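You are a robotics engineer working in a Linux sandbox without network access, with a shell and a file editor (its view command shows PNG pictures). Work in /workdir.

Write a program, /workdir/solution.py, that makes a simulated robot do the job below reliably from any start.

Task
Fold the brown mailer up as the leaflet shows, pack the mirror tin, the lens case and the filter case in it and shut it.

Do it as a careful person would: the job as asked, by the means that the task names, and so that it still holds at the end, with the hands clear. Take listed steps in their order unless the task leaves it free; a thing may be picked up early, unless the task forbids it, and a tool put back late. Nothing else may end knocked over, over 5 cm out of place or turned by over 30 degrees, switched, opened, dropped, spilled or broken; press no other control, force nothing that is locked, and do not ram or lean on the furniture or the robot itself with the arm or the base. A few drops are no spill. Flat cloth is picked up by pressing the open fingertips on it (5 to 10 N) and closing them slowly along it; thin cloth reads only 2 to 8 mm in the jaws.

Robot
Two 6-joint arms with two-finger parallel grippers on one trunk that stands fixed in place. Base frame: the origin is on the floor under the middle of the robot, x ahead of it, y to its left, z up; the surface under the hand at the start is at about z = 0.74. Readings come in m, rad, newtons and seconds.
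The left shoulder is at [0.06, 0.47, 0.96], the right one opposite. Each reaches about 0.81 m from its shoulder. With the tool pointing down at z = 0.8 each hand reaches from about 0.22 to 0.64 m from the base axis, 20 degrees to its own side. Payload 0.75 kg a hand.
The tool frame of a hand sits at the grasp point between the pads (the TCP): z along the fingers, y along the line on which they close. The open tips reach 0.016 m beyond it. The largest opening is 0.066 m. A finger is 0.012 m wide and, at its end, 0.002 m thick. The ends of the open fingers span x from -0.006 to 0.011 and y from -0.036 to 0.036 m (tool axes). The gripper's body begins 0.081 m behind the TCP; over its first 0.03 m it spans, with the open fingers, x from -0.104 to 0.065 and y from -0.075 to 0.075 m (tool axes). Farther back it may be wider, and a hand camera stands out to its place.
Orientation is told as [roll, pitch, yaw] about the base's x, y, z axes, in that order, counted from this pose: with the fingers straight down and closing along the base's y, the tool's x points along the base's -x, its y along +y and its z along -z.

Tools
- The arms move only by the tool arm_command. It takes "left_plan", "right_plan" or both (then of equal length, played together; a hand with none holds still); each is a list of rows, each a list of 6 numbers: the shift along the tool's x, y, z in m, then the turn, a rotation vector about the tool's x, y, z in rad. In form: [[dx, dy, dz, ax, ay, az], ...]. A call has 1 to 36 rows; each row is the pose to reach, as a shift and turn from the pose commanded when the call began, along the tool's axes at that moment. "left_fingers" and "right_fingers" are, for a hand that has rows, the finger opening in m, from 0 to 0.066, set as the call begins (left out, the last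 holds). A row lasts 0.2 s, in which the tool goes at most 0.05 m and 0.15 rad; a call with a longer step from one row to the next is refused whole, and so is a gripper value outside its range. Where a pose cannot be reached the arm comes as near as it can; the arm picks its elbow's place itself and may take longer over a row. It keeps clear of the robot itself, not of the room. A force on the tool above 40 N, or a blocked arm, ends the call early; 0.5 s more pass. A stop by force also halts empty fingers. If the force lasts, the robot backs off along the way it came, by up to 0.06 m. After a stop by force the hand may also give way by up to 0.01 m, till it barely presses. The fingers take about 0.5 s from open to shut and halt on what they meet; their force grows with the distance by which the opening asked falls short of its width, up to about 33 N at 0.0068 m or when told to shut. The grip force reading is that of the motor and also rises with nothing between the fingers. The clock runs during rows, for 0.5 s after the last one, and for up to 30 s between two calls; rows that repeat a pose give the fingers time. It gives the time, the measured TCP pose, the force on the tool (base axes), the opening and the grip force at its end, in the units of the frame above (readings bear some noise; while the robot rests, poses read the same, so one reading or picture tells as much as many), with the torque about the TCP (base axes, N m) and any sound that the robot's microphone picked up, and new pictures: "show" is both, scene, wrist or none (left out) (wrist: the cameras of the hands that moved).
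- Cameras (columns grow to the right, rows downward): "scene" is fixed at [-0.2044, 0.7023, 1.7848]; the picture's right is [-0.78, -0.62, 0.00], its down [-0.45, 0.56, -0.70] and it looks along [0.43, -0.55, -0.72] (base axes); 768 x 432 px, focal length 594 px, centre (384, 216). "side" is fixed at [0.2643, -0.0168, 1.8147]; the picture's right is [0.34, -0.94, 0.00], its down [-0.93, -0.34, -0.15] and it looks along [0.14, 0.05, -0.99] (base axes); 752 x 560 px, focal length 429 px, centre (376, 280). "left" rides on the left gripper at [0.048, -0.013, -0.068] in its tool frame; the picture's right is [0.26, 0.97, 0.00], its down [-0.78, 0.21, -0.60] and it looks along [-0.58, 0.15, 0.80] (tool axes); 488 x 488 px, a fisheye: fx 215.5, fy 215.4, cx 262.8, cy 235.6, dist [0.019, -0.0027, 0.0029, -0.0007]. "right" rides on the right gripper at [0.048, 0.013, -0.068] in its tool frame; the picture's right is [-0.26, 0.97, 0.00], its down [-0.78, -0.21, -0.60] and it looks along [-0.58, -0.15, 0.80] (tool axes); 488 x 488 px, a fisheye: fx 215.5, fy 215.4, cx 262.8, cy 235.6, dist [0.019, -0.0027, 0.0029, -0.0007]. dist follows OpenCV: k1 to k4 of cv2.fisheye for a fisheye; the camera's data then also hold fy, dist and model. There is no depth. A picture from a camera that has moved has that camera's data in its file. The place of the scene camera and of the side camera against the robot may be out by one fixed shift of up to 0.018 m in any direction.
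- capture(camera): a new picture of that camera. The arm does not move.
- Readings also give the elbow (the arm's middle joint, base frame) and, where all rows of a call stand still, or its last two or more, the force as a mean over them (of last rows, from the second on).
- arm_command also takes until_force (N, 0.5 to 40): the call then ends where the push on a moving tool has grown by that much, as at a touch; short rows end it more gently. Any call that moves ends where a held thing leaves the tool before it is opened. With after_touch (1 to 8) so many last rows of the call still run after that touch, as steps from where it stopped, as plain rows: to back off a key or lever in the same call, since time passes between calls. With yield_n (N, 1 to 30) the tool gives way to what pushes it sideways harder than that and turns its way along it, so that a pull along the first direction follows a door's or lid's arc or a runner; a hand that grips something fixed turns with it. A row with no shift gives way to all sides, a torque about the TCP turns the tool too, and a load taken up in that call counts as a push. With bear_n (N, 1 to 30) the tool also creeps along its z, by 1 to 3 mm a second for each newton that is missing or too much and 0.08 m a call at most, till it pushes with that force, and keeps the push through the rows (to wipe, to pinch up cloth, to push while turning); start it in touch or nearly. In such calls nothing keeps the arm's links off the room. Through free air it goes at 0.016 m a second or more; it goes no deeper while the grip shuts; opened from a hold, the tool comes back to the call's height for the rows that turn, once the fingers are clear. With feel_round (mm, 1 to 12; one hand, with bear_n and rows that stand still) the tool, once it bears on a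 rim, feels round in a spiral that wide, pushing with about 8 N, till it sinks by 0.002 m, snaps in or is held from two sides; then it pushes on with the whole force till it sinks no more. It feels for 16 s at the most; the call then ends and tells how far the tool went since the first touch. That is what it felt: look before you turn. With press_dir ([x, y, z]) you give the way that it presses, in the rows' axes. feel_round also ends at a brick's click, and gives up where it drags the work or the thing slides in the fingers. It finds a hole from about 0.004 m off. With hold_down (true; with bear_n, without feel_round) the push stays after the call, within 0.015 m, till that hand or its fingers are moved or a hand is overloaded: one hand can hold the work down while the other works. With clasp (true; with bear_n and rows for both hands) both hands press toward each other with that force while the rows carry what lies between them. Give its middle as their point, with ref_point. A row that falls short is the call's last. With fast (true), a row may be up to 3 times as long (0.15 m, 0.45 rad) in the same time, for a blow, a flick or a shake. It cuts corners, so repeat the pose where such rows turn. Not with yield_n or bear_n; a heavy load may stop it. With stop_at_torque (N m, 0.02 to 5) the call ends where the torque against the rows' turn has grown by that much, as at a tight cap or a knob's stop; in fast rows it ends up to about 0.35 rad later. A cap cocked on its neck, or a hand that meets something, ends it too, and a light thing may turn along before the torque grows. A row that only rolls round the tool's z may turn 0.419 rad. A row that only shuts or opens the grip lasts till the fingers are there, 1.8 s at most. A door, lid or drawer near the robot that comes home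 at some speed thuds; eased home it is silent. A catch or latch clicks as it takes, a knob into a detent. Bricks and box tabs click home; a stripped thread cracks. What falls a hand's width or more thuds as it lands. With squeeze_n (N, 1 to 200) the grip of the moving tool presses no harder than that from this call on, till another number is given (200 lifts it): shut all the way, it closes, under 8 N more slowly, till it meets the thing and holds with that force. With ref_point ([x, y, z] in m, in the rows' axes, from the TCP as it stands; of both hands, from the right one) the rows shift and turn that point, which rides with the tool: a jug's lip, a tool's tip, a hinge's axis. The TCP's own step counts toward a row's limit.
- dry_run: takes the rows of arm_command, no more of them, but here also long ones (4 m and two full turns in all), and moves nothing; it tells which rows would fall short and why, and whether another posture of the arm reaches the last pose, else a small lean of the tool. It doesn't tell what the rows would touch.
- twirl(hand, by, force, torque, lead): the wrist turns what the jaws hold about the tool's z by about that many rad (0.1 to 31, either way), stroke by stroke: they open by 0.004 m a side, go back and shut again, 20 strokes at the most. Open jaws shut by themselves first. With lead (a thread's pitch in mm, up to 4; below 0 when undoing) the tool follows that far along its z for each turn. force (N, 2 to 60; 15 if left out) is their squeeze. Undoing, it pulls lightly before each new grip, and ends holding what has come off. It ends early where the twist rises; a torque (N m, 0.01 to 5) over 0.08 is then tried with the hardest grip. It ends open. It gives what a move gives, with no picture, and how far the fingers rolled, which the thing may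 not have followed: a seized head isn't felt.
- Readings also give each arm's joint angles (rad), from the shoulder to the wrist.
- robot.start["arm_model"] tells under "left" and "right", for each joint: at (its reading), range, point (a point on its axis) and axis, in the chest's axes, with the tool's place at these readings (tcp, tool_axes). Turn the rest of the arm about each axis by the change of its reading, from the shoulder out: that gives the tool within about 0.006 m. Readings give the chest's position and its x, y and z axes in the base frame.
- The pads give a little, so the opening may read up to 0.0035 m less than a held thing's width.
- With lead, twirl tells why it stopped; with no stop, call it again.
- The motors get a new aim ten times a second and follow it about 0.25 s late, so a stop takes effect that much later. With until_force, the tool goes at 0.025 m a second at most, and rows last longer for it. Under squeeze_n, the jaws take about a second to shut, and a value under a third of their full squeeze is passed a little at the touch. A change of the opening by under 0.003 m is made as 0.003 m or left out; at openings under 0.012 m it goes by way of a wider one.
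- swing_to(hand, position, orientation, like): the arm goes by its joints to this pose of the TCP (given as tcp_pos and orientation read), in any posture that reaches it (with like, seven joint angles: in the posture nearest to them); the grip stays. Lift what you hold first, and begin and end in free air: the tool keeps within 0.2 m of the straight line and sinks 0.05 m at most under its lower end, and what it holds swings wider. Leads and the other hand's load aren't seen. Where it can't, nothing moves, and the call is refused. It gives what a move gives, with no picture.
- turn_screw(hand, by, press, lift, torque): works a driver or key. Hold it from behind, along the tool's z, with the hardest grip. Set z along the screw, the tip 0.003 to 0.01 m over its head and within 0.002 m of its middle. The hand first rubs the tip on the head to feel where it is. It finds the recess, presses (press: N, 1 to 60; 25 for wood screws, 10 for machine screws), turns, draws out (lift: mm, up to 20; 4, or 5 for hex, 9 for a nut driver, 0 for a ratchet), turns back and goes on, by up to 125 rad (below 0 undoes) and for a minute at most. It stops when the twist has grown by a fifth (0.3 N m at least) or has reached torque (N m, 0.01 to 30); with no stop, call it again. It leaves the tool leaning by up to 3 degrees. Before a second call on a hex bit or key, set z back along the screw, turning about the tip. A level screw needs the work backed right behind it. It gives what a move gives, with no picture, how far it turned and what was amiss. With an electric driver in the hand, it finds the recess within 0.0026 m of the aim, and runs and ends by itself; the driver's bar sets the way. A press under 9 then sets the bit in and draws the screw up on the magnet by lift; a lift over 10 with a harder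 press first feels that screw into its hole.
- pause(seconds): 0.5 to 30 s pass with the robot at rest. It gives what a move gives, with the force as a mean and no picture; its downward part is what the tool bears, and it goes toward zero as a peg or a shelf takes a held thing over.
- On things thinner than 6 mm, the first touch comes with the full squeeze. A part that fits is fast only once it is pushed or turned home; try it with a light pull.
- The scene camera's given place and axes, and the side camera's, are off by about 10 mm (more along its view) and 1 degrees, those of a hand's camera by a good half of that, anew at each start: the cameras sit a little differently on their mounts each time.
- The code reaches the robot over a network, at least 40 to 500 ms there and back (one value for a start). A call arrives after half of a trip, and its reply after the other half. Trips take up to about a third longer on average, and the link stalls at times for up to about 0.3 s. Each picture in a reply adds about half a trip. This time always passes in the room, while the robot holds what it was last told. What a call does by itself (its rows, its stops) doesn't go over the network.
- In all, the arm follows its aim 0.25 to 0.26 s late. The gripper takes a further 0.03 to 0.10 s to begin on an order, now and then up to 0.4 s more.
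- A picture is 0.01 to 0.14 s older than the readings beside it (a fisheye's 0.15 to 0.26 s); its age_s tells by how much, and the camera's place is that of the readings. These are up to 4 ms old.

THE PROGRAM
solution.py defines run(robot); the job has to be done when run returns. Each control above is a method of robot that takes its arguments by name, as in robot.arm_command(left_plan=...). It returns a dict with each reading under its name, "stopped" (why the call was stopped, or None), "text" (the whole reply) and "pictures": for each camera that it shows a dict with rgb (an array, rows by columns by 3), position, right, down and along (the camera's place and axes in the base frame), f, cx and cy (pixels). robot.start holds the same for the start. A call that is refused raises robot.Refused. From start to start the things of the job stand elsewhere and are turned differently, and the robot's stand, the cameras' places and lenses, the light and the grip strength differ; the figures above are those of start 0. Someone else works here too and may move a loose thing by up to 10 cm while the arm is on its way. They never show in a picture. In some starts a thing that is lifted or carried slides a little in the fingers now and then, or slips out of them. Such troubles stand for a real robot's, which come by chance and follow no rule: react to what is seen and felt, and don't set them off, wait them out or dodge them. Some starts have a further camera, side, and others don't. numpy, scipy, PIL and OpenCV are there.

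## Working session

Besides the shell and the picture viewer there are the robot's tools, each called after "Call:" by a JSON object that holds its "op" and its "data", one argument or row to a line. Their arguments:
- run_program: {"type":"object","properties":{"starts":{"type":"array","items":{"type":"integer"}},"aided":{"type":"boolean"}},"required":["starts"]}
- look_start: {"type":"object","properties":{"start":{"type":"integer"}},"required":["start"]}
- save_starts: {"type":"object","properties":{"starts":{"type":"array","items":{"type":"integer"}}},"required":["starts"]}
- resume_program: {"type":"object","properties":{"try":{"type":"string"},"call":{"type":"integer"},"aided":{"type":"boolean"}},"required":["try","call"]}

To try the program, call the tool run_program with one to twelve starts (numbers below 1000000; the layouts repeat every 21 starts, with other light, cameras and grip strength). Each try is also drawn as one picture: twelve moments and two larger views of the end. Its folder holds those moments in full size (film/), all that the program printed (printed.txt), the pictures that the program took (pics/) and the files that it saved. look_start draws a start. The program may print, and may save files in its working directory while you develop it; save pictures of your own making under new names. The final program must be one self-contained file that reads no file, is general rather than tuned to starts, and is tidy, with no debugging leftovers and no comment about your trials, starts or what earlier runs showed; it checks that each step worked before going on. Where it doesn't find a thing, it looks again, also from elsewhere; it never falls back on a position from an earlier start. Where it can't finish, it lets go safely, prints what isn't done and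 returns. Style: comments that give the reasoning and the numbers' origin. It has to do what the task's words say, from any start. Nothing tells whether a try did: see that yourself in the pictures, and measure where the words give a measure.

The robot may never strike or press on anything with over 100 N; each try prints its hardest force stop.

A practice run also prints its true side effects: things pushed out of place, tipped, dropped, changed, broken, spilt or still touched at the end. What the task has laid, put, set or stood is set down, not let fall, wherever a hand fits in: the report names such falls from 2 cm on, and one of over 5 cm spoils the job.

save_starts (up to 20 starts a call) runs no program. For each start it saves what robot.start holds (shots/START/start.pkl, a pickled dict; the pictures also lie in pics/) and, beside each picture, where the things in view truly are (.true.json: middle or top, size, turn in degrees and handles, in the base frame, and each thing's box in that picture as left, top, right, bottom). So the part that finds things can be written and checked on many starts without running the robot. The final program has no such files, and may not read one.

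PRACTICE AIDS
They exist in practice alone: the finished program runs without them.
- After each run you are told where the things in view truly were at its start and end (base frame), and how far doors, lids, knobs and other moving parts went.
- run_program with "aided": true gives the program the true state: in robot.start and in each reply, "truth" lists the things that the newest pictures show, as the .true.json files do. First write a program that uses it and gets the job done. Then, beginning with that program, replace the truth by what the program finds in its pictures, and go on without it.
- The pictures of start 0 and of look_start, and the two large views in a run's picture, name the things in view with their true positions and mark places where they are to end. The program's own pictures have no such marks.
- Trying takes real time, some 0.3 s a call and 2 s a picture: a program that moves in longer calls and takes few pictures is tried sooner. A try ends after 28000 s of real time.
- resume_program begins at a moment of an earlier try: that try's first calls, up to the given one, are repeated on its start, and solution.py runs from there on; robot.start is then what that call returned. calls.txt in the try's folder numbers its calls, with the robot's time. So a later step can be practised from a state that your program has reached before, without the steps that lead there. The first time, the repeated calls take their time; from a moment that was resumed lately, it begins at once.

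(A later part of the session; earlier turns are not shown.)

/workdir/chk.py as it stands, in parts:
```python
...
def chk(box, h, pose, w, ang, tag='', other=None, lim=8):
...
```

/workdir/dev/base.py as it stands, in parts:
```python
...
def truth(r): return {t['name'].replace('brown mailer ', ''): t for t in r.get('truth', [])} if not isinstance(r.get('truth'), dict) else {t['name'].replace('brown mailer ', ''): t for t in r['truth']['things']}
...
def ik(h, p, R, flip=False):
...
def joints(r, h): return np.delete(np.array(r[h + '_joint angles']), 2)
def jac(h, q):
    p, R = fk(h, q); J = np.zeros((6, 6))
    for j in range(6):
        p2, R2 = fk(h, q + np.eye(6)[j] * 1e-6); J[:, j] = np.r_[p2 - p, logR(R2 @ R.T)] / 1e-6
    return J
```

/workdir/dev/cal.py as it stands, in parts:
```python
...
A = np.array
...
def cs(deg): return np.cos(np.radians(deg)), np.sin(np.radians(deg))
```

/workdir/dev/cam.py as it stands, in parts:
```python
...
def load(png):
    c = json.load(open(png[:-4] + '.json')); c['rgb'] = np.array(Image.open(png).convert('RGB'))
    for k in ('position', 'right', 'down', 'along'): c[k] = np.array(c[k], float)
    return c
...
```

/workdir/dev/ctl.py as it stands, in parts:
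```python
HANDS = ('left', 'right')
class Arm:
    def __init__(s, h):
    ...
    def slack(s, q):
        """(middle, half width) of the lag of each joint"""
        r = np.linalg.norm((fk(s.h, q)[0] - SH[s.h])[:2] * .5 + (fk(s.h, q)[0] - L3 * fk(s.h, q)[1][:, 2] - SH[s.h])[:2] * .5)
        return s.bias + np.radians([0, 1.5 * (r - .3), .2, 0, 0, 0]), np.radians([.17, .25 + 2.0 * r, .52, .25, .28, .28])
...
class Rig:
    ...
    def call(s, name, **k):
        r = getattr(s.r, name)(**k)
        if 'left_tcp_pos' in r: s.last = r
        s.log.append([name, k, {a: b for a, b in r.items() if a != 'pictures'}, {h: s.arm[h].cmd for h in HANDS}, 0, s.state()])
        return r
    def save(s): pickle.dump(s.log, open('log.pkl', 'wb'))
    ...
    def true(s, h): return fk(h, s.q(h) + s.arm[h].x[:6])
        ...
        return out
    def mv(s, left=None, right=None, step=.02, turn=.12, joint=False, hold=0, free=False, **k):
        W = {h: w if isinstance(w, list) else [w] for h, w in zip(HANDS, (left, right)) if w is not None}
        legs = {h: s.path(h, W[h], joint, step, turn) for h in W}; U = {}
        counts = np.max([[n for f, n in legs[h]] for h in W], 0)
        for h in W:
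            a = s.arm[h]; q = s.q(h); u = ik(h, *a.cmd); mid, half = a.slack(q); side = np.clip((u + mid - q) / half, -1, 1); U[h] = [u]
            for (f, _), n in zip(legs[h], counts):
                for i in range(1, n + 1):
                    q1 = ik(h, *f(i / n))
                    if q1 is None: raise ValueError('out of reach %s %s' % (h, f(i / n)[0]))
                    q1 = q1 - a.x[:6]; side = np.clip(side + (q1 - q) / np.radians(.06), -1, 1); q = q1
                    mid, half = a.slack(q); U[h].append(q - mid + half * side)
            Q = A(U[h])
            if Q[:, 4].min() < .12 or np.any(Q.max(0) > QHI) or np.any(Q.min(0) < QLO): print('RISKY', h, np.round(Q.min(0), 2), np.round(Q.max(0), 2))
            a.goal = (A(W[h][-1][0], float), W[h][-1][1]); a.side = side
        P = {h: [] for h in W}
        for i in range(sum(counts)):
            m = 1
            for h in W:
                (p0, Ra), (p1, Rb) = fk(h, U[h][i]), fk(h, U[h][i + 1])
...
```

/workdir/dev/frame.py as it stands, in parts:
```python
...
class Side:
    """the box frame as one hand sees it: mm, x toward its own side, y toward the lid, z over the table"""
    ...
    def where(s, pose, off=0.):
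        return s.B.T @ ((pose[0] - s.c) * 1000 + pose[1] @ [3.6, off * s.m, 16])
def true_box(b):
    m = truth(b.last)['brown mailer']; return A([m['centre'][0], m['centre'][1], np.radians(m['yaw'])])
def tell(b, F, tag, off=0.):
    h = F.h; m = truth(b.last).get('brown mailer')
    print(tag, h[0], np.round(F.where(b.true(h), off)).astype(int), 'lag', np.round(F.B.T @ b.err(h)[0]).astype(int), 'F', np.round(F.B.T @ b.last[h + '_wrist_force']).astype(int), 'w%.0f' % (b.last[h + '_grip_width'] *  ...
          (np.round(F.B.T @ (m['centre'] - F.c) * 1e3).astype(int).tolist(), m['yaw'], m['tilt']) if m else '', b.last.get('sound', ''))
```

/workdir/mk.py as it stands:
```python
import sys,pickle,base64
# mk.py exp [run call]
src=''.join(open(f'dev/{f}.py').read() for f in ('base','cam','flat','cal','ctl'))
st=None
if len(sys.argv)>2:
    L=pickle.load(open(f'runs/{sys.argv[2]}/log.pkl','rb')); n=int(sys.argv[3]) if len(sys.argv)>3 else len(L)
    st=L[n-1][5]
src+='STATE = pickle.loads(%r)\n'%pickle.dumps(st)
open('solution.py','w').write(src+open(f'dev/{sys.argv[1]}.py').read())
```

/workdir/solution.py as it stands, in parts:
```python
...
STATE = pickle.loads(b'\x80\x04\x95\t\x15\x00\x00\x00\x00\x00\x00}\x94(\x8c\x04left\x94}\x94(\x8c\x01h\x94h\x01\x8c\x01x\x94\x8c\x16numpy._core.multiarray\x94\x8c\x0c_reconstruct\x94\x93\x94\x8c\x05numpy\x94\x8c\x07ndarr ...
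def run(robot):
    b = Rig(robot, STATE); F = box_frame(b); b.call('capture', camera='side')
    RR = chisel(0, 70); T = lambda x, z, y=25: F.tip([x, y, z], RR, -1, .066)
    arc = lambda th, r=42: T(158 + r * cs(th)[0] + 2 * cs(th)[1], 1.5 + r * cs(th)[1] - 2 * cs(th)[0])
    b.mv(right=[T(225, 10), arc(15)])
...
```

```bash
cd /workdir; cat > dev/f1.py <<'E'
def wall_pt(sg, x, th, r, d=4.):
    """a point at d from the wall's middle plane on its outer side; sg: +1 back, -1 front"""
    c, s = cs(th); return [x, sg * (51.5 + r * c + d * s), 1.5 + r * s - d * c]
def ear_pt(th, r=45.5): c, s = cs(th); return [90 + r * c + 1.5 * s, 80, 1.5 + r * s - 2.5 * c]
EAR_LIFT = [(ear_pt(t, 44), aim(0, 70 - t * .7, 90)) for t in (0, 8, 16, 24, 32, 40)]
WEDGE = [([115, 84, 9], aim(0, 34, 90)), ([100, 88, 1], aim(0, 32, 90)), ([88, 90, 0], aim(0, 32, 90))]
LIFT = [(wall_pt(1, x, t, 42, 2), aim(0, 33, 90 - t * .9)) for t, x in ((5, 87), (12, 84), (20, 78), (35, 76), (50, 76), (65, 76), (80, 76), (95, 76))]
E
cat > t13.py <<'E'
exec(open('chk.py').read()); exec(open('dev/f1.py').read())
box=A([.32,0,-np.pi/2]); F=Side(box,'right'); G=Side(box,'left')
H=G([10,0,0],aim(-90,50,0)); chk(box,'left',H,66,{'back':95},'hold')
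for (p,R),t in zip(EAR_LIFT,(0,8,16,24,32,40)): chk(box,'right',F(p,R,-33),66,{'bearR':t},'ear',(H,66))
for p,R in WEDGE: chk(box,'right',F(p,R,-33),66,{'bearR':40},'wedge',(H,66))
for (p,R),t in zip(LIFT,(5,12,20,35,50,65,80,95)): chk(box,'right',F(p,R,-33),66,{'bearR':35,'back':t},'lift%d'%t,(H,66))
H=G([146,10,0],aim(0,62,0)); 
for t in (60,120,175): chk(box,'left',H,66,{'back':t},'hold2')
for t,az,el,r in ((30,20,30,0),(45,25,28,0),(60,30,28,0),(90,35,28,0),(120,35,35,0),(150,20,45,0),(175,0,50,0)):
  for roll in (0,45,90,-45): chk(box,'right',F(wall_pt(1,70,t,42),aim(az,el,roll)),0,{'bearR':15,'back':max(t,48)},'over%d %d'%(t,roll),lim=3)
E
python3 t13.py
```

```text
hold [ 1.3  0.8  1.5 -1.   0.9  2. ] f+/table -3, f-/table -3
ear [0.7 0.7 1.7 0.5 0.6 0.4] f-/table -2, hands 67
ear [0.7 0.6 1.7 0.6 0.6 0.2] f-/table 4, f-/bearR -1@2, hands 72
ear [ 0.6  0.6  1.8  0.9  0.6 -0.1] f-/bearR -0@2, hands 79
ear [ 0.6  0.6  1.8  1.1  0.6 -0.3] f-/bearR 0@2, hands 86
ear [ 0.6  0.6  1.9  1.2  0.6 -0.5] f-/bearR 0@2, hands 92
ear [ 0.5  0.6  1.9  1.4  0.7 -0.6] f-/bearR 1@0, hands 98
wedge [ 0.5  0.7  1.9  1.6  0.8 -0.9] f-/table 7, hands 100
wedge [ 0.5  0.8  1.8  1.7  0.8 -0.9] f-/table -1, hands 93
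wedge [ 0.5  0.8  1.8  1.7  0.8 -0.9] f-/table -2, hands 86
lift5 [ 0.6  0.8  1.8  1.7  0.8 -0.9] f-/table 1, f-/bearR -1@6, hands 85
lift12 [ 0.6  0.7  1.8  1.7  0.8 -1. ] f-/table 6, f-/back -1@4, f-/bearR -1@14, hands 82
lift20 [ 0.6  0.7  1.8  1.7  0.8 -1.1] f-/back -1@8, f-/lid 5@12, f-/bearR -1@34, f-/wingR 5@22, hands 77
lift35 [ 0.6  0.7  1.9  1.7  0.8 -1.4] f-/back -1@6, f-/lid 3@12, f-/bearR -1@20, f-/wingR 0@24, hands 63
lift50 [ 0.6  0.6  1.9  1.7  0.8 -1.7] f-/back -1@10, f-/lid 2@14, f-/bearR -1@22, f-/wingR -1@46, hands 46
lift65 [ 0.6  0.6  2.   1.8  0.8 -1.9] f-/back -1@14, f-/lid 1@14, f-/bearR -1@14, f-/wingR -1@28, hands 31
lift80 [ 0.6  0.6  2.   1.8  0.8 -2.2] f-/back -1@10, f-/lid 2@14, f-/bearR 0@14, f-/wingR 2@28, hands 21
lift95 [ 0.7  0.6  2.1  1.9  0.8 -2.5] f-/back -0@-0, f-/lid 4@14, f-/bearR 2@12, f-/wingR 4@14, rail/wingR 7@97, hands 22
hold2 [ 0.7  0.5  2.1  1.1  0.4 -1.9] f+/table -2, f+/bearL 8@6, f-/table -2
hold2 [ 0.7  0.5  2.1  1.1  0.4 -1.9] f+/table -2, f-/table -2
hold2 [ 0.7  0.5  2.1  1.1  0.4 -1.9] f+/table -2, f-/table -2
over30 0 [ 0.5  0.9  1.5  1.3  1.1 -2.3] f+/back -1@20, f+/lid 3@24, f+/bearR -1@40, f+/wingR -1@32, f-/wingR -1@93, rail/wingR -1@97
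over30 45 [ 0.5  0.9  1.5  1.3  1.1 -1.5] f+/back -1@26, f+/lid -0@26, f+/bearR -1@32, f+/wingR -1@32, rail/wingR 1@97
over30 90 [ 0.5  0.9  1.5  1.3  1.1 -0.7] f+/back -1@24, f+/bearR -1@28, f+/wingR -1@46, rail/table 3, rail/wingR -1@97
over30 -45 [ 0.5  0.9  1.5  1.3  1.1 -3.1] f+/back -0@24, f+/bearR -1@28, f-/back -1@26, f-/lid -1@24, f-/bearR -0@28, f-/wingR -1@26, rail/wingR 1@97
over45 0 [ 0.5  0.9  1.5  1.3  1.2 -2.3] f+/back -1@2, f+/lid 1@20, f+/bearR -1@38, f+/wingR 1@28, f-/back -1@12, f-/lid -1@22, f-/wingR -1@49, rail/wingR -0@97
over45 45 [ 0.5  0.9  1.4  1.3  1.2 -1.5] f+/back -1@8, f+/lid -1@18, f+/bearR -1@20, f+/wingR -1@44, rail/wingR -0@97
over45 90 [ 0.5  0.9  1.4  1.3  1.2 -0.7] f+/back -1@20, f+/lid -1@18, f+/bearR -1@28, f+/wingR -1@73, f-/back -1@18, f-/bearR -0@20, rail/wingR -1@97
over45 -45 [ 0.5  0.9  1.5  1.3  1.2 -3.1] f+/back -1@4, f+/bearR -1@20, f-/back -1@18, f-/lid -1@18, f-/bearR 1@26, f-/wingR -1@97, rail/wingR 0@97
over60 0 [ 0.5  0.9  1.4  1.2  1.3 -2.3] f+/back -1@6, f+/lid -0@18, f+/bearR -1@28, f+/wingR -1@46, f-/back -1@12, f-/lid -1@22, f-/wingR -1@46, rail/wingR -0@97
over60 45 [ 0.5  0.9  1.4  1.2  1.3 -1.5] f+/back -1@8, f+/lid -1@16, f+/bearR -1@24, f+/wingR -1@46, f-/back 2@0, rail/wingR 0@97
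over60 90 [ 0.5  1.   1.4  1.2  1.3 -0.7] f+/back -1@6, f+/lid -1@18, f+/bearR -1@26, f+/wingR -1@46, f-/back -1@-0, f-/bearR -0@20, rail/wingR -1@97
over60 -45 [ 0.5  0.9  1.4  1.2  1.2 -3.1] f+/back -1@6, f+/bearR -1@32, f+/wingR 2@32, f-/back -1@6, f-/lid -1@16, f-/bearR 2@24, f-/wingR -1@76, rail/wingR -1@97
over90 0 [ 0.5  0.9  1.4  1.2  1.3 -2.3] f+/back -1@-0, f+/lid 1@14, f+/bearR 3@22, f+/wingR 1@18, f-/back 1@-0
over90 45 [ 0.5  0.9  1.4  1.2  1.3 -1.5] f+/back -1@0, f+/bearR 1@18, f-/back 1@0
over90 90 [ 0.5  0.9  1.4  1.1  1.3 -0.7] f+/back -1@2, f+/lid 2@16, f+/wingR 2@18, f-/back -1@-0
over90 -45 [ 0.5  0.9  1.4  1.2  1.3 -3.1] f+/back -1@4, f+/bearR -0@18, f-/back -1@-0
over120 0 [ 0.6  0.8  1.5  1.1  1.2 -2.3] f+/back 0@0, f-/back 2@0
over120 45 [ 0.6  0.8  1.5  1.1  1.2 -1.5] f+/back -1@-0, f-/back -0@0
over120 90 [ 0.6  0.8  1.5  1.1  1.2 -0.7] f+/back -1@0, f-/back -1@0
over120 -45 [ 0.6  0.8  1.6  1.1  1.2 -3.1] f+/back -1@-0, f-/back 1@-0
over150 0 [ 0.7  0.7  1.8  1.2  0.8 -2.2] f+/back -1@0, f-/back 0@0
over150 45 [ 0.7  0.7  1.8  1.2  0.8 -1.4] f+/back -1@0, f-/back -1@-0
over150 90 [ 0.7  0.7  1.8  1.2  0.8 -0.6] f+/back 0@0, f-/back -1@0
over150 -45 [ 0.7  0.7  1.8  1.2  0.8 -3. ] f+/back 1@0, f-/back 2@0
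over175 0 [ 0.8  0.6  2.   1.5  0.5 -2.2] 
over175 45 [ 0.8  0.6  2.   1.5  0.5 -1.4] f+/back -0@-0
over175 90 [ 0.8  0.6  2.   1.5  0.5 -0.6] f+/back 2@-0, f-/back 1@0
over175 -45 [ 0.8  0.6  2.   1.5  0.5 -3. ] f-/back 1@-0
```

```bash
cd /workdir; sed -i "s/('base','cam','flat','cal','ctl')/('base','cam','flat','cal','ctl','model','frame')/" mk.py
cat > dev/e8.py <<'E'
def wall_pt(sg, x, th, r, d=4.):
    c, s = cs(th); return [x, sg * (51.5 + r * c + d * s), 1.5 + r * s - d * c]
def ear_pt(th, r=45.5): c, s = cs(th); return [90 + r * c + 1.5 * s, 80, 1.5 + r * s - 2.5 * c]
def run(robot):
    b = Rig(robot, STATE); b.call('capture', camera='side'); b.call('pause', seconds=.5); box = true_box(b); F = Side(box, 'right'); G = Side(box, 'left')
    H = aim(-90, 50, 0); E = aim(0, 70, 90)
    b.mv(left=[G([10, -20, 120], H), G([10, 0, 20], H)], right=[F([148, 80, 120], E, -33), F([148, 80, 20], E, -33)], joint=True, step=.04, free=True)
    b.mv(left=G([10, 0, -4], H), right=F([147, 80, -1], E, -33), step=.005); tell(b, G, 'hold'); tell(b, F, 'down', -33)
    b.mv(right=F([133.5, 80, -1], E, -33), step=.005); tell(b, F, 'in', -33)
    for t in (8, 16, 28, 40):
        b.mv(right=F(ear_pt(t, 44), aim(0, 70 - t * .7, 90), -33), step=.005); tell(b, F, 'ear%d' % t, -33)
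    for p in ([127, 82, 12], [102, 88, 0], [89, 90, -1]):
        b.mv(right=F(p, aim(0, 32, 90), -33), step=.007); tell(b, F, 'wedge', -33)
    print('AT', len(b.log))
    for t, x in ((5, 88), (12, 87), (20, 84), (35, 84), (50, 84), (65, 84), (80, 84), (92, 84), (70, 84), (45, 84)):
        b.mv(right=F(wall_pt(1, x, t, 39, 2), aim(0, 33, 90 - t * .9), -33), step=.005); tell(b, F, 'lift%d' % t, -33)
        if t in (20, 92): b.call('capture', camera='right'); b.call('capture', camera='scene')
    b.save()
E
python3 mk.py e8 008_start9 14
```

```text
(no output)
```

Call:
{"op": "resume_program", "data": {
  "try": "008_start9",
  "call": 14,
  "aided": true
}}

```text
start 9: the program ran to its end; ended at 63 s after 26 calls; force stops 0; side effects: optics mailer is still touched; picture: runs/010_start9/film.png
truly, at the start (base frame, m): brown mailer middle [0.367, 0.065, 0.741], turned -97.0 degrees; mirror tin middle [0.365, 0.356, 0.748], turned 42.0 degrees; brown mailer inside top [0.371, 0.064, 0.743], turned -97.0 degrees; lens case middle [0.554, 0.258, 0.748], turned -77.0 degrees; filter case middle [0.257, -0.204, 0.748], turned 59.0 degrees; brown mailer right wall top middle [0.349, -0.089, 0.741], turned to -0.0 degrees (shut 90.0, open 0.0); brown mailer right outer wall middle [0.352, -0.057, 0.741], turned to -0.0 degrees (shut 90.0, open 0.0); brown mailer right inner wall middle [0.345, -0.12, 0.741], turned to -0.0 degrees (shut 90.0, open 0.0); brown mailer right front ear middle [0.275, -0.037, 0.741], turned to -0.0 degrees (shut 90.0, open 0.0); brown mailer right back ear middle [0.432, -0.056, 0.741], turned to 0.0 degrees (shut 90.0, open 0.0); brown mailer right lid wing middle [0.513, -0.056, 0.741], turned to 0.0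 degrees (shut 90.0, open 0.0); brown mailer front wall middle [0.287, 0.074, 0.741], turned to 0.0 degrees (shut 90.0, open 0.0); brown mailer back wall middle [0.447, 0.055, 0.741], turned to -0.0 degrees (shut 90.0, open 0.0); brown mailer left inner wall middle [0.389, 0.25, 0.741], turned to -0.0 degrees (shut 90.0, open 0.0); brown mailer left wall top middle [0.385, 0.219, 0.741], turned to -0.0 degrees (shut 90.0, open 0.0); brown mailer lid middle [0.525, 0.046, 0.741], turned to -0.0 degrees (shut 90.0, open 0.0)
truly, at the end (base frame, m): brown mailer middle [0.374, 0.06, 0.741], turned -95.0 degrees; mirror tin middle [0.365, 0.356, 0.748], turned 42.0 degrees; brown mailer inside top [0.378, 0.06, 0.743], turned -95.0 degrees; lens case middle [0.554, 0.258, 0.748], turned -77.0 degrees; filter case middle [0.257, -0.204, 0.748], turned 59.0 degrees; brown mailer right back ear middle [0.443, -0.059, 0.742], turned to 0.2 degrees (shut 90.0, open 0.0); brown mailer front wall middle [0.294, 0.067, 0.742], turned to 0.1 degrees (shut 90.0, open 0.0); brown mailer right outer wall middle [0.363, -0.062, 0.742], turned to 0.0 degrees (shut 90.0, open 0.0); brown mailer back wall middle [0.454, 0.053, 0.741], turned to 0.0 degrees (shut 90.0, open 0.0); brown mailer right wall top middle [0.36, -0.094, 0.742], turned to 0.0 degrees (shut 90.0, open 0.0); brown mailer left outer wall middle [0.384, 0.182, 0.742], turned to 0.0 degrees (shut 90.0, open 0.0); brown mailer right lid wing middle [0.524, -0.056, 0.742], turned to 0.0 degrees (shut 90.0, open 0.0); brown mailer left front ear middle [0.305, 0.179, 0.742], turned to 0.0 degrees (shut 90.0, open 0.0); brown mailer right inner wall middle [0.358, -0.126, 0.742], turned to -0.0 degrees (shut 90.0,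 open 0.0); brown mailer left back ear middle [0.462, 0.165, 0.742], turned to 0.0 degrees (shut 90.0, open 0.0); brown mailer lid middle [0.533, 0.046, 0.742], turned to 0.0 degrees (shut 90.0, open 0.0)
truly, parts that move: brown mailer right wall top turns from 90 (shut) to 0 (open) degrees: -0 at the start, -0 to -0 on the way, 0 at the end; brown mailer right outer wall turns from 90 (shut) to 0 (open) degrees: -0 at the start, -0 to 0.1 on the way, 0 at the end; brown mailer right inner wall turns from 90 (shut) to 0 (open) degrees: -0 at the start, -0 to -0 on the way, -0 at the end; brown mailer right front ear turns from 90 (shut) to 0 (open) degrees: -0 at the start, -0 to -0 on the way, 0 at the end; brown mailer right back ear turns from 90 (shut) to 0 (open) degrees: 0 at the start, 0 to 7.5 on the way, 0.2 at the end; brown mailer right lid wing turns from 90 (shut) to 0 (open) degrees: 0 at the start, 0 to 0 on the way, 0 at the end; brown mailer front wall turns from 90 (shut) to 0 (open) degrees: 0 at the start, 0 to 0.1 on the way, 0.1 at the end; brown mailer back wall turns from 90 (shut) to 0 (open) degrees: -0 at the start, -0 to -0 on the way, 0 at the end
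hold l [6 4 6] lag [-4  4 10] F [ 6 -5 14] w66  ([-4, 3, 1], -97.0, 0) 
down r [147  82  -1] lag [ 0  2 -1] F [ 6 -4  4] w66  ([4, 3, 1], -97.0, 0) 
in r [141  84  -2] lag [ 7  5 -1] F [14 -7  8] w66  ([3, 4, 1], -96.0, 0) 
ear8 r [140  86   1] lag [ 5  6 -4] F [-1  5 -3] w66 rbe=2 ([3, 4, 1], -96.0, 0) 
ear16 r [139  86   6] lag [ 6  5 -6] F [ 0  6 -3] w66 rbe=8 ([3, 5, 1], -96.0, 0) 
ear28 r [132  85  18] lag [ 2  5 -2] F [-5  4 -3] w66  ([3, 5, 1], -96.0, 0) 
ear40 r [125  81  26] lag [ 0  1 -2] F [-4  3 -2] w66  ([3, 5, 1], -96.0, 0) 
wedge r [128  83  11] lag [ 1  1 -1] F [-1  1  2] w66  ([3, 5, 1], -96.0, 0) 
wedge r [102  91   3] lag [0 4 3] F [ 6 -4  6] w66  ([3, 6, 1], -96.0, 0) 
wedge r [90 97  3] lag [2 7 4] F [ 8 -3  7] w66  ([3, 6, 1], -95.0, 0) 
AT 12
lift5 r [90 96  3] lag [2 5 0] F [-2  4 -4] w66  ([3, 6, 1], -95.0, 0) 
lift12 r [88 94  6] lag [ 0  4 -1] F [-4  4 -4] w66  ([3, 6, 1], -95.0, 0) 
lift20 r [84 91 12] lag [-1  2 -1] F [-4  3 -4] w66  ([4, 8, 1], -95.0, 0) 
lift35 r [84 86 21] lag [ 0  2 -1] F [-4  4 -3] w66  ([4, 8, 1], -95.0, 0) 
lift50 r [85 80 29] lag [ 0  2 -1] F [-4  4 -3] w66  ([4, 8, 1], -95.0, 0) 
lift65 r [84 71 34] lag [ 0  2 -2] F [-4  4 -3] w66  ([4, 8, 1], -95.0, 0) 
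lift80 r [83 62 39] lag [-1  2  0] F [-3  4 -4] w66  ([4, 8, 1], -95.0, 0) 
lift92 r [84 54 39] lag [ 0  2 -1] F [-4  3 -4] w66  ([4, 8, 1], -95.0, 0) 
lift70 r [84 69 38] lag [0 2 1] F [ 4 -4  1] w66  ([4, 8, 1], -95.0, 0) 
lift45 r [84 82 25] lag [ 0  2 -2] F [ 3 -3  2] w66  ([4, 8, 1], -95.0, 0)
```

```bash
cd /workdir; cat > t14.py <<'E'
exec(open('dev/base.py').read())
D={'left':[], 'right':[]}
for run in ('007_start3','007_start9','008_start9','009_start9','010_start9'):
    try: L=pickle.load(open(f'runs/{run}/log.pkl','rb'))
    except Exception as e: print(run,e); continue
    for l in L:
        r=l[2]
        if 'left_tcp_pos' not in r: continue
        for h in D:
            if l[3][h] is None or (l[0]=='arm_command' and h+'_plan' not in l[1]) or l[0]!='arm_command': continue
            q=joints(r,h); u=ik(h,*l[3][h])
            if u is None or abs(u-q).max()>.2: continue
            D[h].append((u-q, jac(h,q).T@np.r_[r[h+'_wrist_force'],r[h+'_torque']], q))
for h in D:
    e=np.array([d[0] for d in D[h]]); t=np.array([d[1] for d in D[h]])
    for j in range(6):
        a=np.polyfit(e[:,j],t[:,j],1); print(h,j,len(e),np.round(a,2),'rms',np.std(t[:,j]-np.polyval(a,e[:,j])).round(3),'range',np.round([t[:,j].min(),t[:,j].max()],2))
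E
python3 t14.py
```

```text
left 0 118 [38.77  0.03] rms 0.319 range [-0.9   0.95]
left 1 118 [-2.14  0.11] rms 0.763 range [-5.04  1.46]
left 2 118 [-117.79    0.03] rms 0.853 range [-2.05  2.3 ]
left 3 118 [-9.4   0.05] rms 0.165 range [-0.4   0.34]
left 4 118 [58.63  0.15] rms 0.702 range [-1.19  1.95]
left 5 118 [-2.56 -0.  ] rms 0.035 range [-0.17  0.08]
right 0 162 [-7.38 -0.12] rms 0.576 range [-2.63  1.2 ]
right 1 162 [-9.13  0.05] rms 0.727 range [-2.43  3.08]
right 2 162 [-136.29   -0.47] rms 0.829 range [-2.51  3.69]
right 3 162 [-4.76 -0.08] rms 0.223 range [-0.76  0.37]
right 4 162 [58.84  0.22] rms 0.85 range [-1.5   2.51]
right 5 162 [-0.22 -0.  ] rms 0.036 range [-0.09  0.12]
```

```bash
cd /workdir; cat > t14.py <<'E'
exec(open('dev/base.py').read())
for run,idx in (('010_start9',(2,3,4,5,6,7,8,9,10,11,12,17)),):
    L=pickle.load(open(f'runs/{run}/log.pkl','rb'))
    for i in idx:
        l=L[i]; r=l[2]
        for h in ('left','right'):
            if h+'_plan' not in l[1]: continue
            q=joints(r,h); u=ik(h,*l[3][h]); J=jac(h,q)
            print(i,h[0],'e',np.round(np.degrees(u-q),2),'F',r[h+'_wrist_force'],r[h+'_torque'],'JF',np.round(-J[:3].T@r[h+'_wrist_force'],2),'JFT',np.round(-J.T@np.r_[r[h+'_wrist_force'],r[h+'_torque']],2))
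print(L[3][2]['text'])
E
python3 t14.py
```

```text
2 l e [-0.02 -0.13 -0.62 -0.82 -0.14  0.88] F [-1.4, 3.0, 1.7] [0.05, -0.08, 0.06] JF [ 0.32  0.2  -0.86 -0.16 -0.46  0.  ] JFT [ 0.38  0.19 -0.87 -0.15 -0.57 -0.01]
2 r e [ 0.14 -0.03 -0.43 -0.27 -0.16  0.69] F [-0.6, 1.2, 0.7] [-0.07, 0.09, 0.01] JF [-0.69  0.45  0.35 -0.19  0.04  0.  ] JFT [-0.7   0.34  0.24 -0.2  -0.07 -0.02]
3 l e [ 0.16  0.85 -0.63  0.44 -0.57  0.76] F [-4.0, 6.3, 14.3] [0.55, -0.1, 0.25] JF [ 0.24  5.5   0.69  0.23 -1.43  0.  ] JFT [ 0.49  5.04  0.23  0.21 -1.95  0.17]
3 r e [ 0.1  -0.24 -0.63  0.62 -0.38 -0.72] F [-4.4, -5.2, 4.3] [-0.16, 0.12, 0.04] JF [ 0.15  1.08 -1.16  0.11 -1.04  0.  ] JFT [ 0.11  0.89 -1.36  0.16 -1.23  0.01]
4 r e [ 0.75  0.05 -1.22  0.32 -0.12 -0.09] F [-8.3, -13.3, 8.3] [-0.29, 0.06, -0.04] JF [ 1.6   1.73 -2.89  0.55 -2.32  0.  ] JFT [ 1.64  1.49 -3.14  0.66 -2.51 -0.04]
5 r e [ 0.34 -3.18  0.49  1.4  -0.8  -0.5 ] F [5.5, 0.7, -3.2] [-0.18, 0.03, 0.07] JF [ 2.01 -0.94  0.66  0.33  0.9   0.  ] JFT [ 1.94 -1.08  0.51  0.46  0.77  0.06]
6 r e [ 0.45 -3.19  0.16  0.97 -0.33  0.12] F [6.3, -0.4, -2.6] [-0.23, 0.08, 0.11] JF [ 2.74 -0.62  0.84  0.31  1.12  0.  ] JFT [ 2.63 -0.83  0.63  0.48  0.95  0.07]
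7 r e [ 0.14 -2.98  0.52  1.14 -0.29 -0.95] F [4.2, 4.3, -3.2] [-0.01, 0.03, 0.04] JF [ 0.1  -0.76  1.14 -0.18  0.7   0.  ] JFT [ 0.06 -0.79  1.11 -0.16  0.65  0.01]
8 r e [-0.19 -2.77  0.22  0.57  0.35 -0.31] F [3.8, 3.7, -2.1] [-0.11, -0.09, -0.07] JF [ 0.19 -0.31  1.21 -0.25  0.52  0.  ] JFT [ 0.26 -0.3   1.21 -0.21  0.66  0.03]
9 r e [-0.17 -0.1   0.12  0.89  0.48 -0.85] F [1.5, 1.1, 1.5] [-0.09, -0.06, -0.02] JF [ 0.2   1.13  1.09 -0.3  -0.08  0.  ] JFT [ 0.22  1.13  1.08 -0.25  0.01  0.05]
10 r e [ 0.39  0.08 -0.73  0.02 -0.44 -0.15] F [-4.8, -5.4, 6.4] [0.0, 0.09, 0.04] JF [ 0.02  2.3  -0.49  0.15 -0.89  0.  ] JFT [-0.02  2.23 -0.57  0.15 -0.94 -0.05]
11 r e [ 0.74  0.09 -0.51  0.22 -0.46 -0.29] F [-4.3, -7.7, 7.0] [-0.07, 0.11, 0.09] JF [ 1.12  2.56 -0.53  0.13 -0.68  0.  ] JFT [ 1.03  2.43 -0.66  0.19 -0.73 -0.03]
12 r e [ 0.56 -2.69  0.46  0.69 -0.07 -0.72] F [4.3, 1.6, -4.0] [0.06, -0.02, 0.07] JF [ 1.28 -1.5   0.24 -0.09  0.9   0.  ] JFT [ 1.21 -1.45  0.29 -0.07  0.82  0.05]
17 r e [ 0.13 -2.79  0.35  0.6  -0.03 -0.61] F [4.7, 3.0, -3.4] [-0.01, 0.05, 0.08] JF [ 1.02 -1.    0.82 -0.24  0.77  0.  ] JFT [ 0.94 -1.04  0.78 -0.19  0.7   0.01]
time_s: 40.3
left_tcp_pos: [0.3541, 0.0661, 0.7583]
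left_orientation: [-0.047, -0.693, -0.127]
left_wrist_force: [-4.0, 6.3, 14.3]
left_torque: [0.55, -0.1, 0.25]
left_grip_width: 0.066
left_finger_force: 0.1
left_joint angles: [1.15, 0.689, 0.0, 1.819, -1.283, 0.574, 2.108]
left_elbow: [0.157, 0.2539, 1.154]
right_tcp_pos: [0.436, -0.06, 0.7675]
right_orientation: [0.353, -0.016, -0.161]
right_wrist_force: [-4.4, -5.2, 4.3]
right_torque: [-0.16, 0.12, 0.04]
right_grip_width: 0.066
right_finger_force: 0.0
right_joint angles: [0.757, 0.787, 0.0, 1.405, 0.319, 0.682, 0.693]
right_elbow: [0.2449, -0.2949, 1.1299]
left joints allow a turn about the tool's z of: [5.061, -0.873]
right joints allow a turn about the tool's z of: [2.269, -3.665]
chest position: [-0.0002, -0.0, 0.96]
chest axes: [[1.0, 0.0, 0.0003], [0.0, 1.0, 0.0], [-0.0003, 0.0, 1.0]]
```

```bash
cd /workdir; cat > dev/e9.py <<'E'
def run(robot):
    b = Rig(robot, STATE); F = Side([.40, -.30, -np.pi / 2], 'right'); G = Side([.42, .0, -np.pi / 2], 'right')
    for S, p0, R in ((G, [180, 100, 0], aim(20, 60, 90)), (G, [190, 100, 0], aim(-60, 80, 0))):
        p0 = A(p0, float)
        b.mv(right=[S(p0 + [0, 0, 100], R), S(p0 + [0, 0, 15], R)], right_fingers=0., joint=True, free=True)
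        for d in ([0, 0, -1], [.6, 0, -.8], [-.4, .4, -.8], [0, -.7, -.7]):
            for k in (-3, 0, 3, 6, 9, 12):
                r = b.mv(right=S(p0 + A(d) * k, R), step=.005); q = b.q('right'); J = jac('right', q); f = A(r['right_wrist_force'])
                b.log[-1].append(('K', d, k))
                if k in (0, 12): print(k, np.round(S.where(b.true('right')) - p0, 1), f)
                if np.linalg.norm(f) > 28: break
            b.mv(right=S(p0 + [0, 0, 15], R))
    b.save()
E
python3 mk.py e9 008_start9 14
```

```text
(no output)
```

Call:
{"op": "resume_program", "data": {
  "try": "008_start9",
  "call": 14
}}

```text
start 9: the program ran to its end; ended at 93 s after 58 calls; force stops 0; side effects: none; picture: runs/011_start9/film.png
truly, at the start (base frame, m): brown mailer middle [0.367, 0.065, 0.741], turned -97.0 degrees; mirror tin middle [0.365, 0.356, 0.748], turned 42.0 degrees; brown mailer inside top [0.371, 0.064, 0.743], turned -97.0 degrees; lens case middle [0.554, 0.258, 0.748], turned -77.0 degrees; filter case middle [0.257, -0.204, 0.748], turned 59.0 degrees; brown mailer right wall top middle [0.349, -0.089, 0.741], turned to -0.0 degrees (shut 90.0, open 0.0); brown mailer right outer wall middle [0.352, -0.057, 0.741], turned to -0.0 degrees (shut 90.0, open 0.0); brown mailer right inner wall middle [0.345, -0.12, 0.741], turned to -0.0 degrees (shut 90.0, open 0.0); brown mailer right front ear middle [0.275, -0.037, 0.741], turned to -0.0 degrees (shut 90.0, open 0.0); brown mailer right back ear middle [0.432, -0.056, 0.741], turned to 0.0 degrees (shut 90.0, open 0.0); brown mailer right lid wing middle [0.513, -0.056, 0.741], turned to 0.0 degrees (shut 90.0, open 0.0); brown mailer front wall middle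 [0.287, 0.074, 0.741], turned to 0.0 degrees (shut 90.0, open 0.0); brown mailer back wall middle [0.447, 0.055, 0.741], turned to -0.0 degrees (shut 90.0, open 0.0); brown mailer left inner wall middle [0.389, 0.25, 0.741], turned to -0.0 degrees (shut 90.0, open 0.0); brown mailer left wall top middle [0.385, 0.219, 0.741], turned to -0.0 degrees (shut 90.0, open 0.0); brown mailer lid middle [0.525, 0.046, 0.741], turned to -0.0 degrees (shut 90.0, open 0.0)
truly, at the end (base frame, m): brown mailer middle [0.367, 0.065, 0.741], turned -97.0 degrees; mirror tin middle [0.365, 0.356, 0.748], turned 42.0 degrees; brown mailer inside top [0.371, 0.064, 0.743], turned -97.0 degrees; lens case middle [0.554, 0.258, 0.748], turned -77.0 degrees; filter case middle [0.257, -0.204, 0.748], turned 59.0 degrees; brown mailer right lid wing middle [0.513, -0.056, 0.741], turned to 0.0 degrees (shut 90.0, open 0.0); brown mailer right back ear middle [0.432, -0.056, 0.741], turned to 0.0 degrees (shut 90.0, open 0.0); brown mailer right inner wall middle [0.345, -0.12, 0.741], turned to -0.0 degrees (shut 90.0, open 0.0); brown mailer right wall top middle [0.349, -0.089, 0.741], turned to -0.0 degrees (shut 90.0, open 0.0); brown mailer right outer wall middle [0.352, -0.057, 0.741], turned to -0.0 degrees (shut 90.0, open 0.0); brown mailer lid middle [0.525, 0.046, 0.741], turned to -0.0 degrees (shut 90.0, open 0.0); brown mailer tuck flap middle [0.6, 0.037, 0.741], turned to -0.0 degrees (shut 90.0, open 0.0); brown mailer back wall middle [0.447, 0.055, 0.741], turned to -0.0 degrees (shut 90.0, open 0.0); brown mailer right front ear middle [0.275, -0.037, 0.741], turned to -0.0 degrees (shut 90.0, open 0.0); brown mailer left inner wall middle [0.389, 0.25, 0.741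], turned to -0.0 degrees (shut 90.0, open 0.0); brown mailer left wall top middle [0.385, 0.219, 0.741], turned to -0.0 degrees (shut 90.0, open 0.0)
truly, parts that move: brown mailer right wall top turns from 90 (shut) to 0 (open) degrees: -0 at the start, -0 to -0 on the way, -0 at the end; brown mailer right outer wall turns from 90 (shut) to 0 (open) degrees: -0 at the start, -0 to -0 on the way, -0 at the end; brown mailer right inner wall turns from 90 (shut) to 0 (open) degrees: -0 at the start, -0 to -0 on the way, -0 at the end; brown mailer right front ear turns from 90 (shut) to 0 (open) degrees: -0 at the start, -0 to -0 on the way, -0 at the end; brown mailer right back ear turns from 90 (shut) to 0 (open) degrees: 0 at the start, 0 to 0 on the way, 0 at the end; brown mailer right lid wing turns from 90 (shut) to 0 (open) degrees: 0 at the start, 0 to 0 on the way, 0 at the end; brown mailer front wall turns from 90 (shut) to 0 (open) degrees: 0 at the start, 0 to 0 on the way, 0 at the end; brown mailer back wall turns from 90 (shut) to 0 (open) degrees: -0 at the start, -0 to -0 on the way, -0 at the end
0 [0.5 1.1 1.7] [2.  1.  0.3]
12 [-0.7  1.2 -2.1] [-13.3  -9.3  18.5]
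0 [ 0.6 -1.4 -2. ] [0.4 1.3 1.5]
12 [ 1.  -0.3 -1.6] [-5.8  0.3 12.8]
0 [ 1.9  1.7 -1.2] [-6.8 -1.9  2.3]
12 [-1.3  6.4 -2.3] [-13.2  -8.9  14.2]
0 [ 1.5 -0.5 -1.8] [ 8.1  2.2 -1.7]
12 [ 1.1 -1.3 -2. ] [ 6.5 -1.  14.7]
0 [ 0.9  1.  -0.4] [-4.6 -3.1  2.4]
12 [ 0.3  1.8 -2.2] [-14.9 -10.4  18. ]
0 [-0.1  0.   0.1] [ 4.6  3.1 -0.8]
12 [ 2.7  1.9 -1.9] [-2.   2.3 18.1]
0 [ 1.   0.2 -0.9] [-4.9 -3.1  1.8]
12 [-2.2  5.5 -1.9] [-17.  -11.8  19.3]
0 [ 2.1  1.1 -1.5] [ 5.8  3.4 -2.9]
12 [ 1.1 -0.1 -1.2] [ 3.7 -0.3 14.4]
```

```bash
cd /workdir; tail -17 runs/008_start9/printed.txt | cut -c1-170; cat > t14.py <<'E'
exec(open('dev/base.py').read())
L=pickle.load(open(f'runs/011_start9/log.pkl','rb'))
rows=[]
for l in L:
    if len(l)<7: continue
    r=l[2]; h='right'; q=joints(r,h); u=ik(h,*l[3][h]); J=jac(h,q)
    if l[6][2] in (0,6,12): print(l[6][2],np.round(np.degrees(u-q),2),np.round(-J[:3].T@r[h+'_wrist_force'],1), np.round(r[h+'_wrist_force']))
E
python3 t14.py
```

```text
left [-0.4  0.6 -0.9  0.1  2.5 -0.7] [-1.6  7.9 -1. ] [-0.1  0.9  0.1 -0.  -0.1 -0.3]
CAL 14
hold l [-29.8  -1.7   4.3] lag [2. 0. 5.] F [-1.1 -1.3 11.4] w0.0  ([1.0, 1.0, 1.0], -97.0, 0) 
down r [223.8  25.4  -1.1] lag [-0.  0. -0.] F [ 4.8 -3.8  4.5] w66.0  ([1.0, 1.0, 1.0], -97.0, 0) 
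in r [214.3  27.3  -1.5] lag [ 4.  3. -1.] F [12.6 -6.4  8.9] w66.0  ([0.0, 0.0, 1.0], -97.0, 0) 
AT 19
arc5 r [214.   28.6   2.6] lag [ 5.  4. -3.] F [ 5.3  0.2 -5.1] w66.0 row=2 ([-0.0, 1.0, 1.0], -97.0, 0) 
arc10 r [213.3  29.1   5.5] lag [ 5.  5. -5.] F [ 1.8  4.2 -3.6] w66.0 riw=1 row=2 rwt=1 ([-0.0, 1.0, 1.0], -97.0, 0) 
arc20 r [212.8  27.9  14.7] lag [ 7.  3. -5.] F [ 7.  -0.1 -3.3] w66.0 riw=4 row=3 rwt=5 ([-0.0, 1.0, 1.0], -97.0, 0) 
arc30 r [208.4  28.1  24.2] lag [ 6.  3. -4.] F [ 8.  -1.1 -0.7] w66.0 riw=12 rwt=12 ([-0.0, 1.0, 1.0], -96.0, 0) 
arc45 r [198.6  29.4  38.8] lag [ 5.  5. -1.] F [ 5.2  0.7 -0.7] w66.0 riw=27 rwt=15 ([-0.0, 1.0, 1.0], -96.0, 0) 
arc60 r [184.5  29.3  50. ] lag [2. 4. 2.] F [ 8.9 -3.5  4.1] w66.0 riw=47 rwt=14 ([-1.0, 2.0, 1.0], -96.0, 0) 
arc75 r [170.8  29.   55. ] lag [2. 4. 2.] F [ 6.8 -2.5  5.6] w66.0 riw=66 rwt=10 ([-1.0, 2.0, 1.0], -96.0, 0) 
arc90 r [155.5  29.   57.2] lag [1. 4. 2.] F [ 5.2 -2.9  4.3] w66.0 riw=82 rwt=10 ([-1.0, 2.0, 1.0], -96.0, 0) 
go185,45 r [185.1  29.7  48.2] lag [0. 5. 3.] F [-0.8  3.2  2.8] w66.0 riw=59 rwt=2 ([-1.0, 2.0, 1.0], -96.0, 0) 
go230,30 r [229.4  26.3  29.2] lag [-1.  1. -1.] F [-4.1  3.4 -2.7] w66.0 riw=40 rwt=2 ([-1.0, 2.0, 1.0], -96.0, 0) 
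wait r [230.4  26.8  29.4] lag [ 0.  2. -1.] F [-3.1  2.8 -2.4] w66.0 riw=40 rwt=2 ([-1.0, 2.0, 1.0], -96.0, 0) 
0 [ 0.06 -1.34  0.45  0.44 -0.5  -0.3 ] [ 0.1  0.6  0.8 -0.2  0.4  0. ] [2. 1. 0.]
6 [ 0.06  0.35 -0.36 -0.17 -0.56  0.02] [ 0.3  5.3  1.  -0.4 -1.5  0. ] [-6. -4. 12.]
12 [ 0.06  0.68 -0.49  0.37 -1.41 -0.43] [ 0.5  6.7 -0.4 -0.2 -3.3  0. ] [-13.  -9.  18.]
0 [ 0.01 -0.37  0.07  0.1  -0.03  0.22] [-0.5  1.   0.7 -0.3  0.1  0. ] [0. 1. 2.]
6 [-0.53  0.13  0.2  -0.25 -0.41 -0.35] [-1.4  4.1  1.9 -1.  -0.4  0. ] [-1.  2.  8.]
12 [-0.72  0.37  0.56 -0.91 -0.93 -0.46] [-1.8  5.8  1.6 -1.1 -1.5  0. ] [-6.  0. 13.]
0 [ 0.17 -0.37 -0.59  0.2  -0.22  0.03] [-1.1 -0.2 -1.7  0.1 -1.4  0. ] [-7. -2.  2.]
6 [ 0.32  0.3  -1.13  0.28  0.17  0.23] [ 0.1  1.6 -1.9  0.3 -2.3  0. ] [-10.  -6.   8.]
12 [ 0.47  0.69 -1.09  0.04 -0.94  0.  ] [ 0.4  4.5 -1.3  0.1 -3.1  0. ] [-13.  -9.  14.]
0 [ 0.06 -2.74 -0.3   0.32  0.18 -0.18] [ 1.3  0.8  2.3 -0.1  1.7  0. ] [ 8.  2. -2.]
6 [ 0.22 -2.27  0.19  0.43 -0.09 -0.26] [ 1.8  1.9  3.2 -0.2  1.9  0. ] [10.  2. -0.]
12 [ 0.55  0.14  0.8  -0.81 -0.35 -0.12] [ 2.3  9.1  5.7 -1.   0.9  0. ] [ 6. -1. 15.]
0 [ 0.04 -0.32 -0.68  0.17 -0.41 -0.11] [ 0.1  0.2 -1.3  0.  -1.   0. ] [-5. -3.  2.]
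6 [ 0.16  0.38 -0.02  0.26 -0.26 -0.34] [0.6 8.7 4.4 0.2 0.5 0. ] [-0. -1. 16.]
12 [ 0.16  0.92 -0.9   0.26 -1.08 -0.12] [ 0.5  6.1 -1.5  0.1 -2.8  0. ] [-15. -10.  18.]
0 [-0.09 -2.36  0.25  0.38 -0.41 -0.46] [-0.1  0.7  1.8 -0.   1.1  0. ] [ 5.  3. -1.]
6 [ 0.09 -0.07  0.57  0.12 -0.58  0.27] [0.5 5.3 3.1 0.2 0.6 0. ] [ 2. -0.  9.]
12 [-0.6   0.42  0.63 -0.3  -0.74 -0.35] [-1.6  9.8  5.  -0.4  0.7  0. ] [-2.  2. 18.]
0 [ 0.16 -0.21 -1.02 -0.35 -0.12  0.61] [ 0.  -0.2 -1.6 -0.  -1.1  0. ] [-5. -3.  2.]
6 [ 0.25  0.39 -1.44 -0.37  0.26  0.72] [ 0.1  2.2 -2.4  0.  -2.3  0. ] [-12.  -7.   9.]
12 [ 0.22  0.83 -1.15  0.51 -1.07 -0.26] [ 0.6  6.4 -1.9  0.1 -3.3  0. ] [-17. -12.  19.]
0 [ 0.27 -2.97  0.25 -0.23 -0.29  0.61] [ 0.1 -0.2  1.6  0.   1.2  0. ] [ 6.  3. -3.]
6 [ 0.29 -1.46 -0.17  0.21  0.4   0.11] [0.8 3.1 3.7 0.2 1.6 0. ] [7. 3. 3.]
12 [0.55 0.41 0.41 0.41 0.35 0.42] [1.2 8.4 5.3 0.4 1.2 0. ] [ 4. -0. 14.]
```

```bash
cd /workdir; python3 - <<'E'
s=open('dev/ctl.py').read()
s=s.replace("def mv(s, left=None, right=None, step=.02, turn=.12, joint=False, hold=0, free=False, **k):","def mv(s, left=None, right=None, step=.02, turn=.12, joint=False, hold=0, free=False, push={}, **k):")
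s=s.replace("""                    mid, half = a.slack(q); U[h].append(q - mid + half * side)""","""                    give = jac(h, q)[:3].T @ A(push.get(h, (0, 0, 0)), float) / STIFF
                    mid, half = a.slack(q); U[h].append(q - mid + half * side + give)""")
s=s.replace("HANDS = ('left', 'right')","HANDS = ('left', 'right')\nSTIFF = A([190., 330, 330, 110, 200, 100])")
open('dev/ctl.py','w').write(s)
E
cat > dev/e8.py <<'E'
def run(robot):
    b = Rig(robot, STATE); b.call('capture', camera='side'); b.call('pause', seconds=.5); box = true_box(b); F = Side(box, 'right'); G = Side(box, 'left')
    H = aim(-90, 50, 0); E = aim(0, 70, 90)
    b.mv(left=[G([10, -20, 120], H), G([10, 0, 20], H)], right=[F([148, 75, 120], E, -33), F([148, 75, 20], E, -33)], joint=True, step=.04, free=True)
    b.mv(left=G([10, 0, 5], H), step=.005); b.mv(left=G([10, 0, 4], H), push={'left': [0, 0, -15]}); tell(b, G, 'hold')
    print('AT', len(b.log))
    for el, f, one in ((70, 5, 0), (85, 5, 0), (92, 5, 0), (55, 5, 0), (85, 9, 0), (85, 3, 0), (85, 5, 1)):
        E = aim(0, el, 90); F = Side(true_box(b), 'right')
        b.mv(right=[F([150, 75, 20], E, -33)], step=.01); b.mv(right=F([144, 75, -3], E, -33), step=.005)
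        b.mv(right=F([137, 75, -3], E, -33), step=.005); b.mv(right=F([136.8, 75, -3], E, -33), push={'right': F.B @ [-f, 0, 0]})
        print('el', el, 'f', f, np.round(F.where(b.true('right'), -33), 1), np.round(F.B.T @ b.last['right_wrist_force']), np.round(F.B.T @ (truth(b.last)['brown mailer']['centre'] - F.c) * 1e3))
        for t in ((4, 8, 12, 16) if not one else (16,)):
            c, s = cs(t); b.mv(right=F([90 + 46.8 * c, 75, -2 + 46.8 * s], E, -33), push={'right': F.B @ [-f * c, 0, -f * s + 1.2]}, step=.003)
            p = F.where(b.true('right'), -33); a = truth(b.last)['right back ear']['now']; a2 = truth(b.last)['back wall']['now']
            print('   ', np.round(p, 1), a, a2, 'tip-edge %.1f' % (p[2] - 1.5 - 46.8 * cs(a)[1] - 24 * cs(a2)[1]))
    b.save()
E
python3 mk.py e8 008_start9 14
```

```text
(no output)
```

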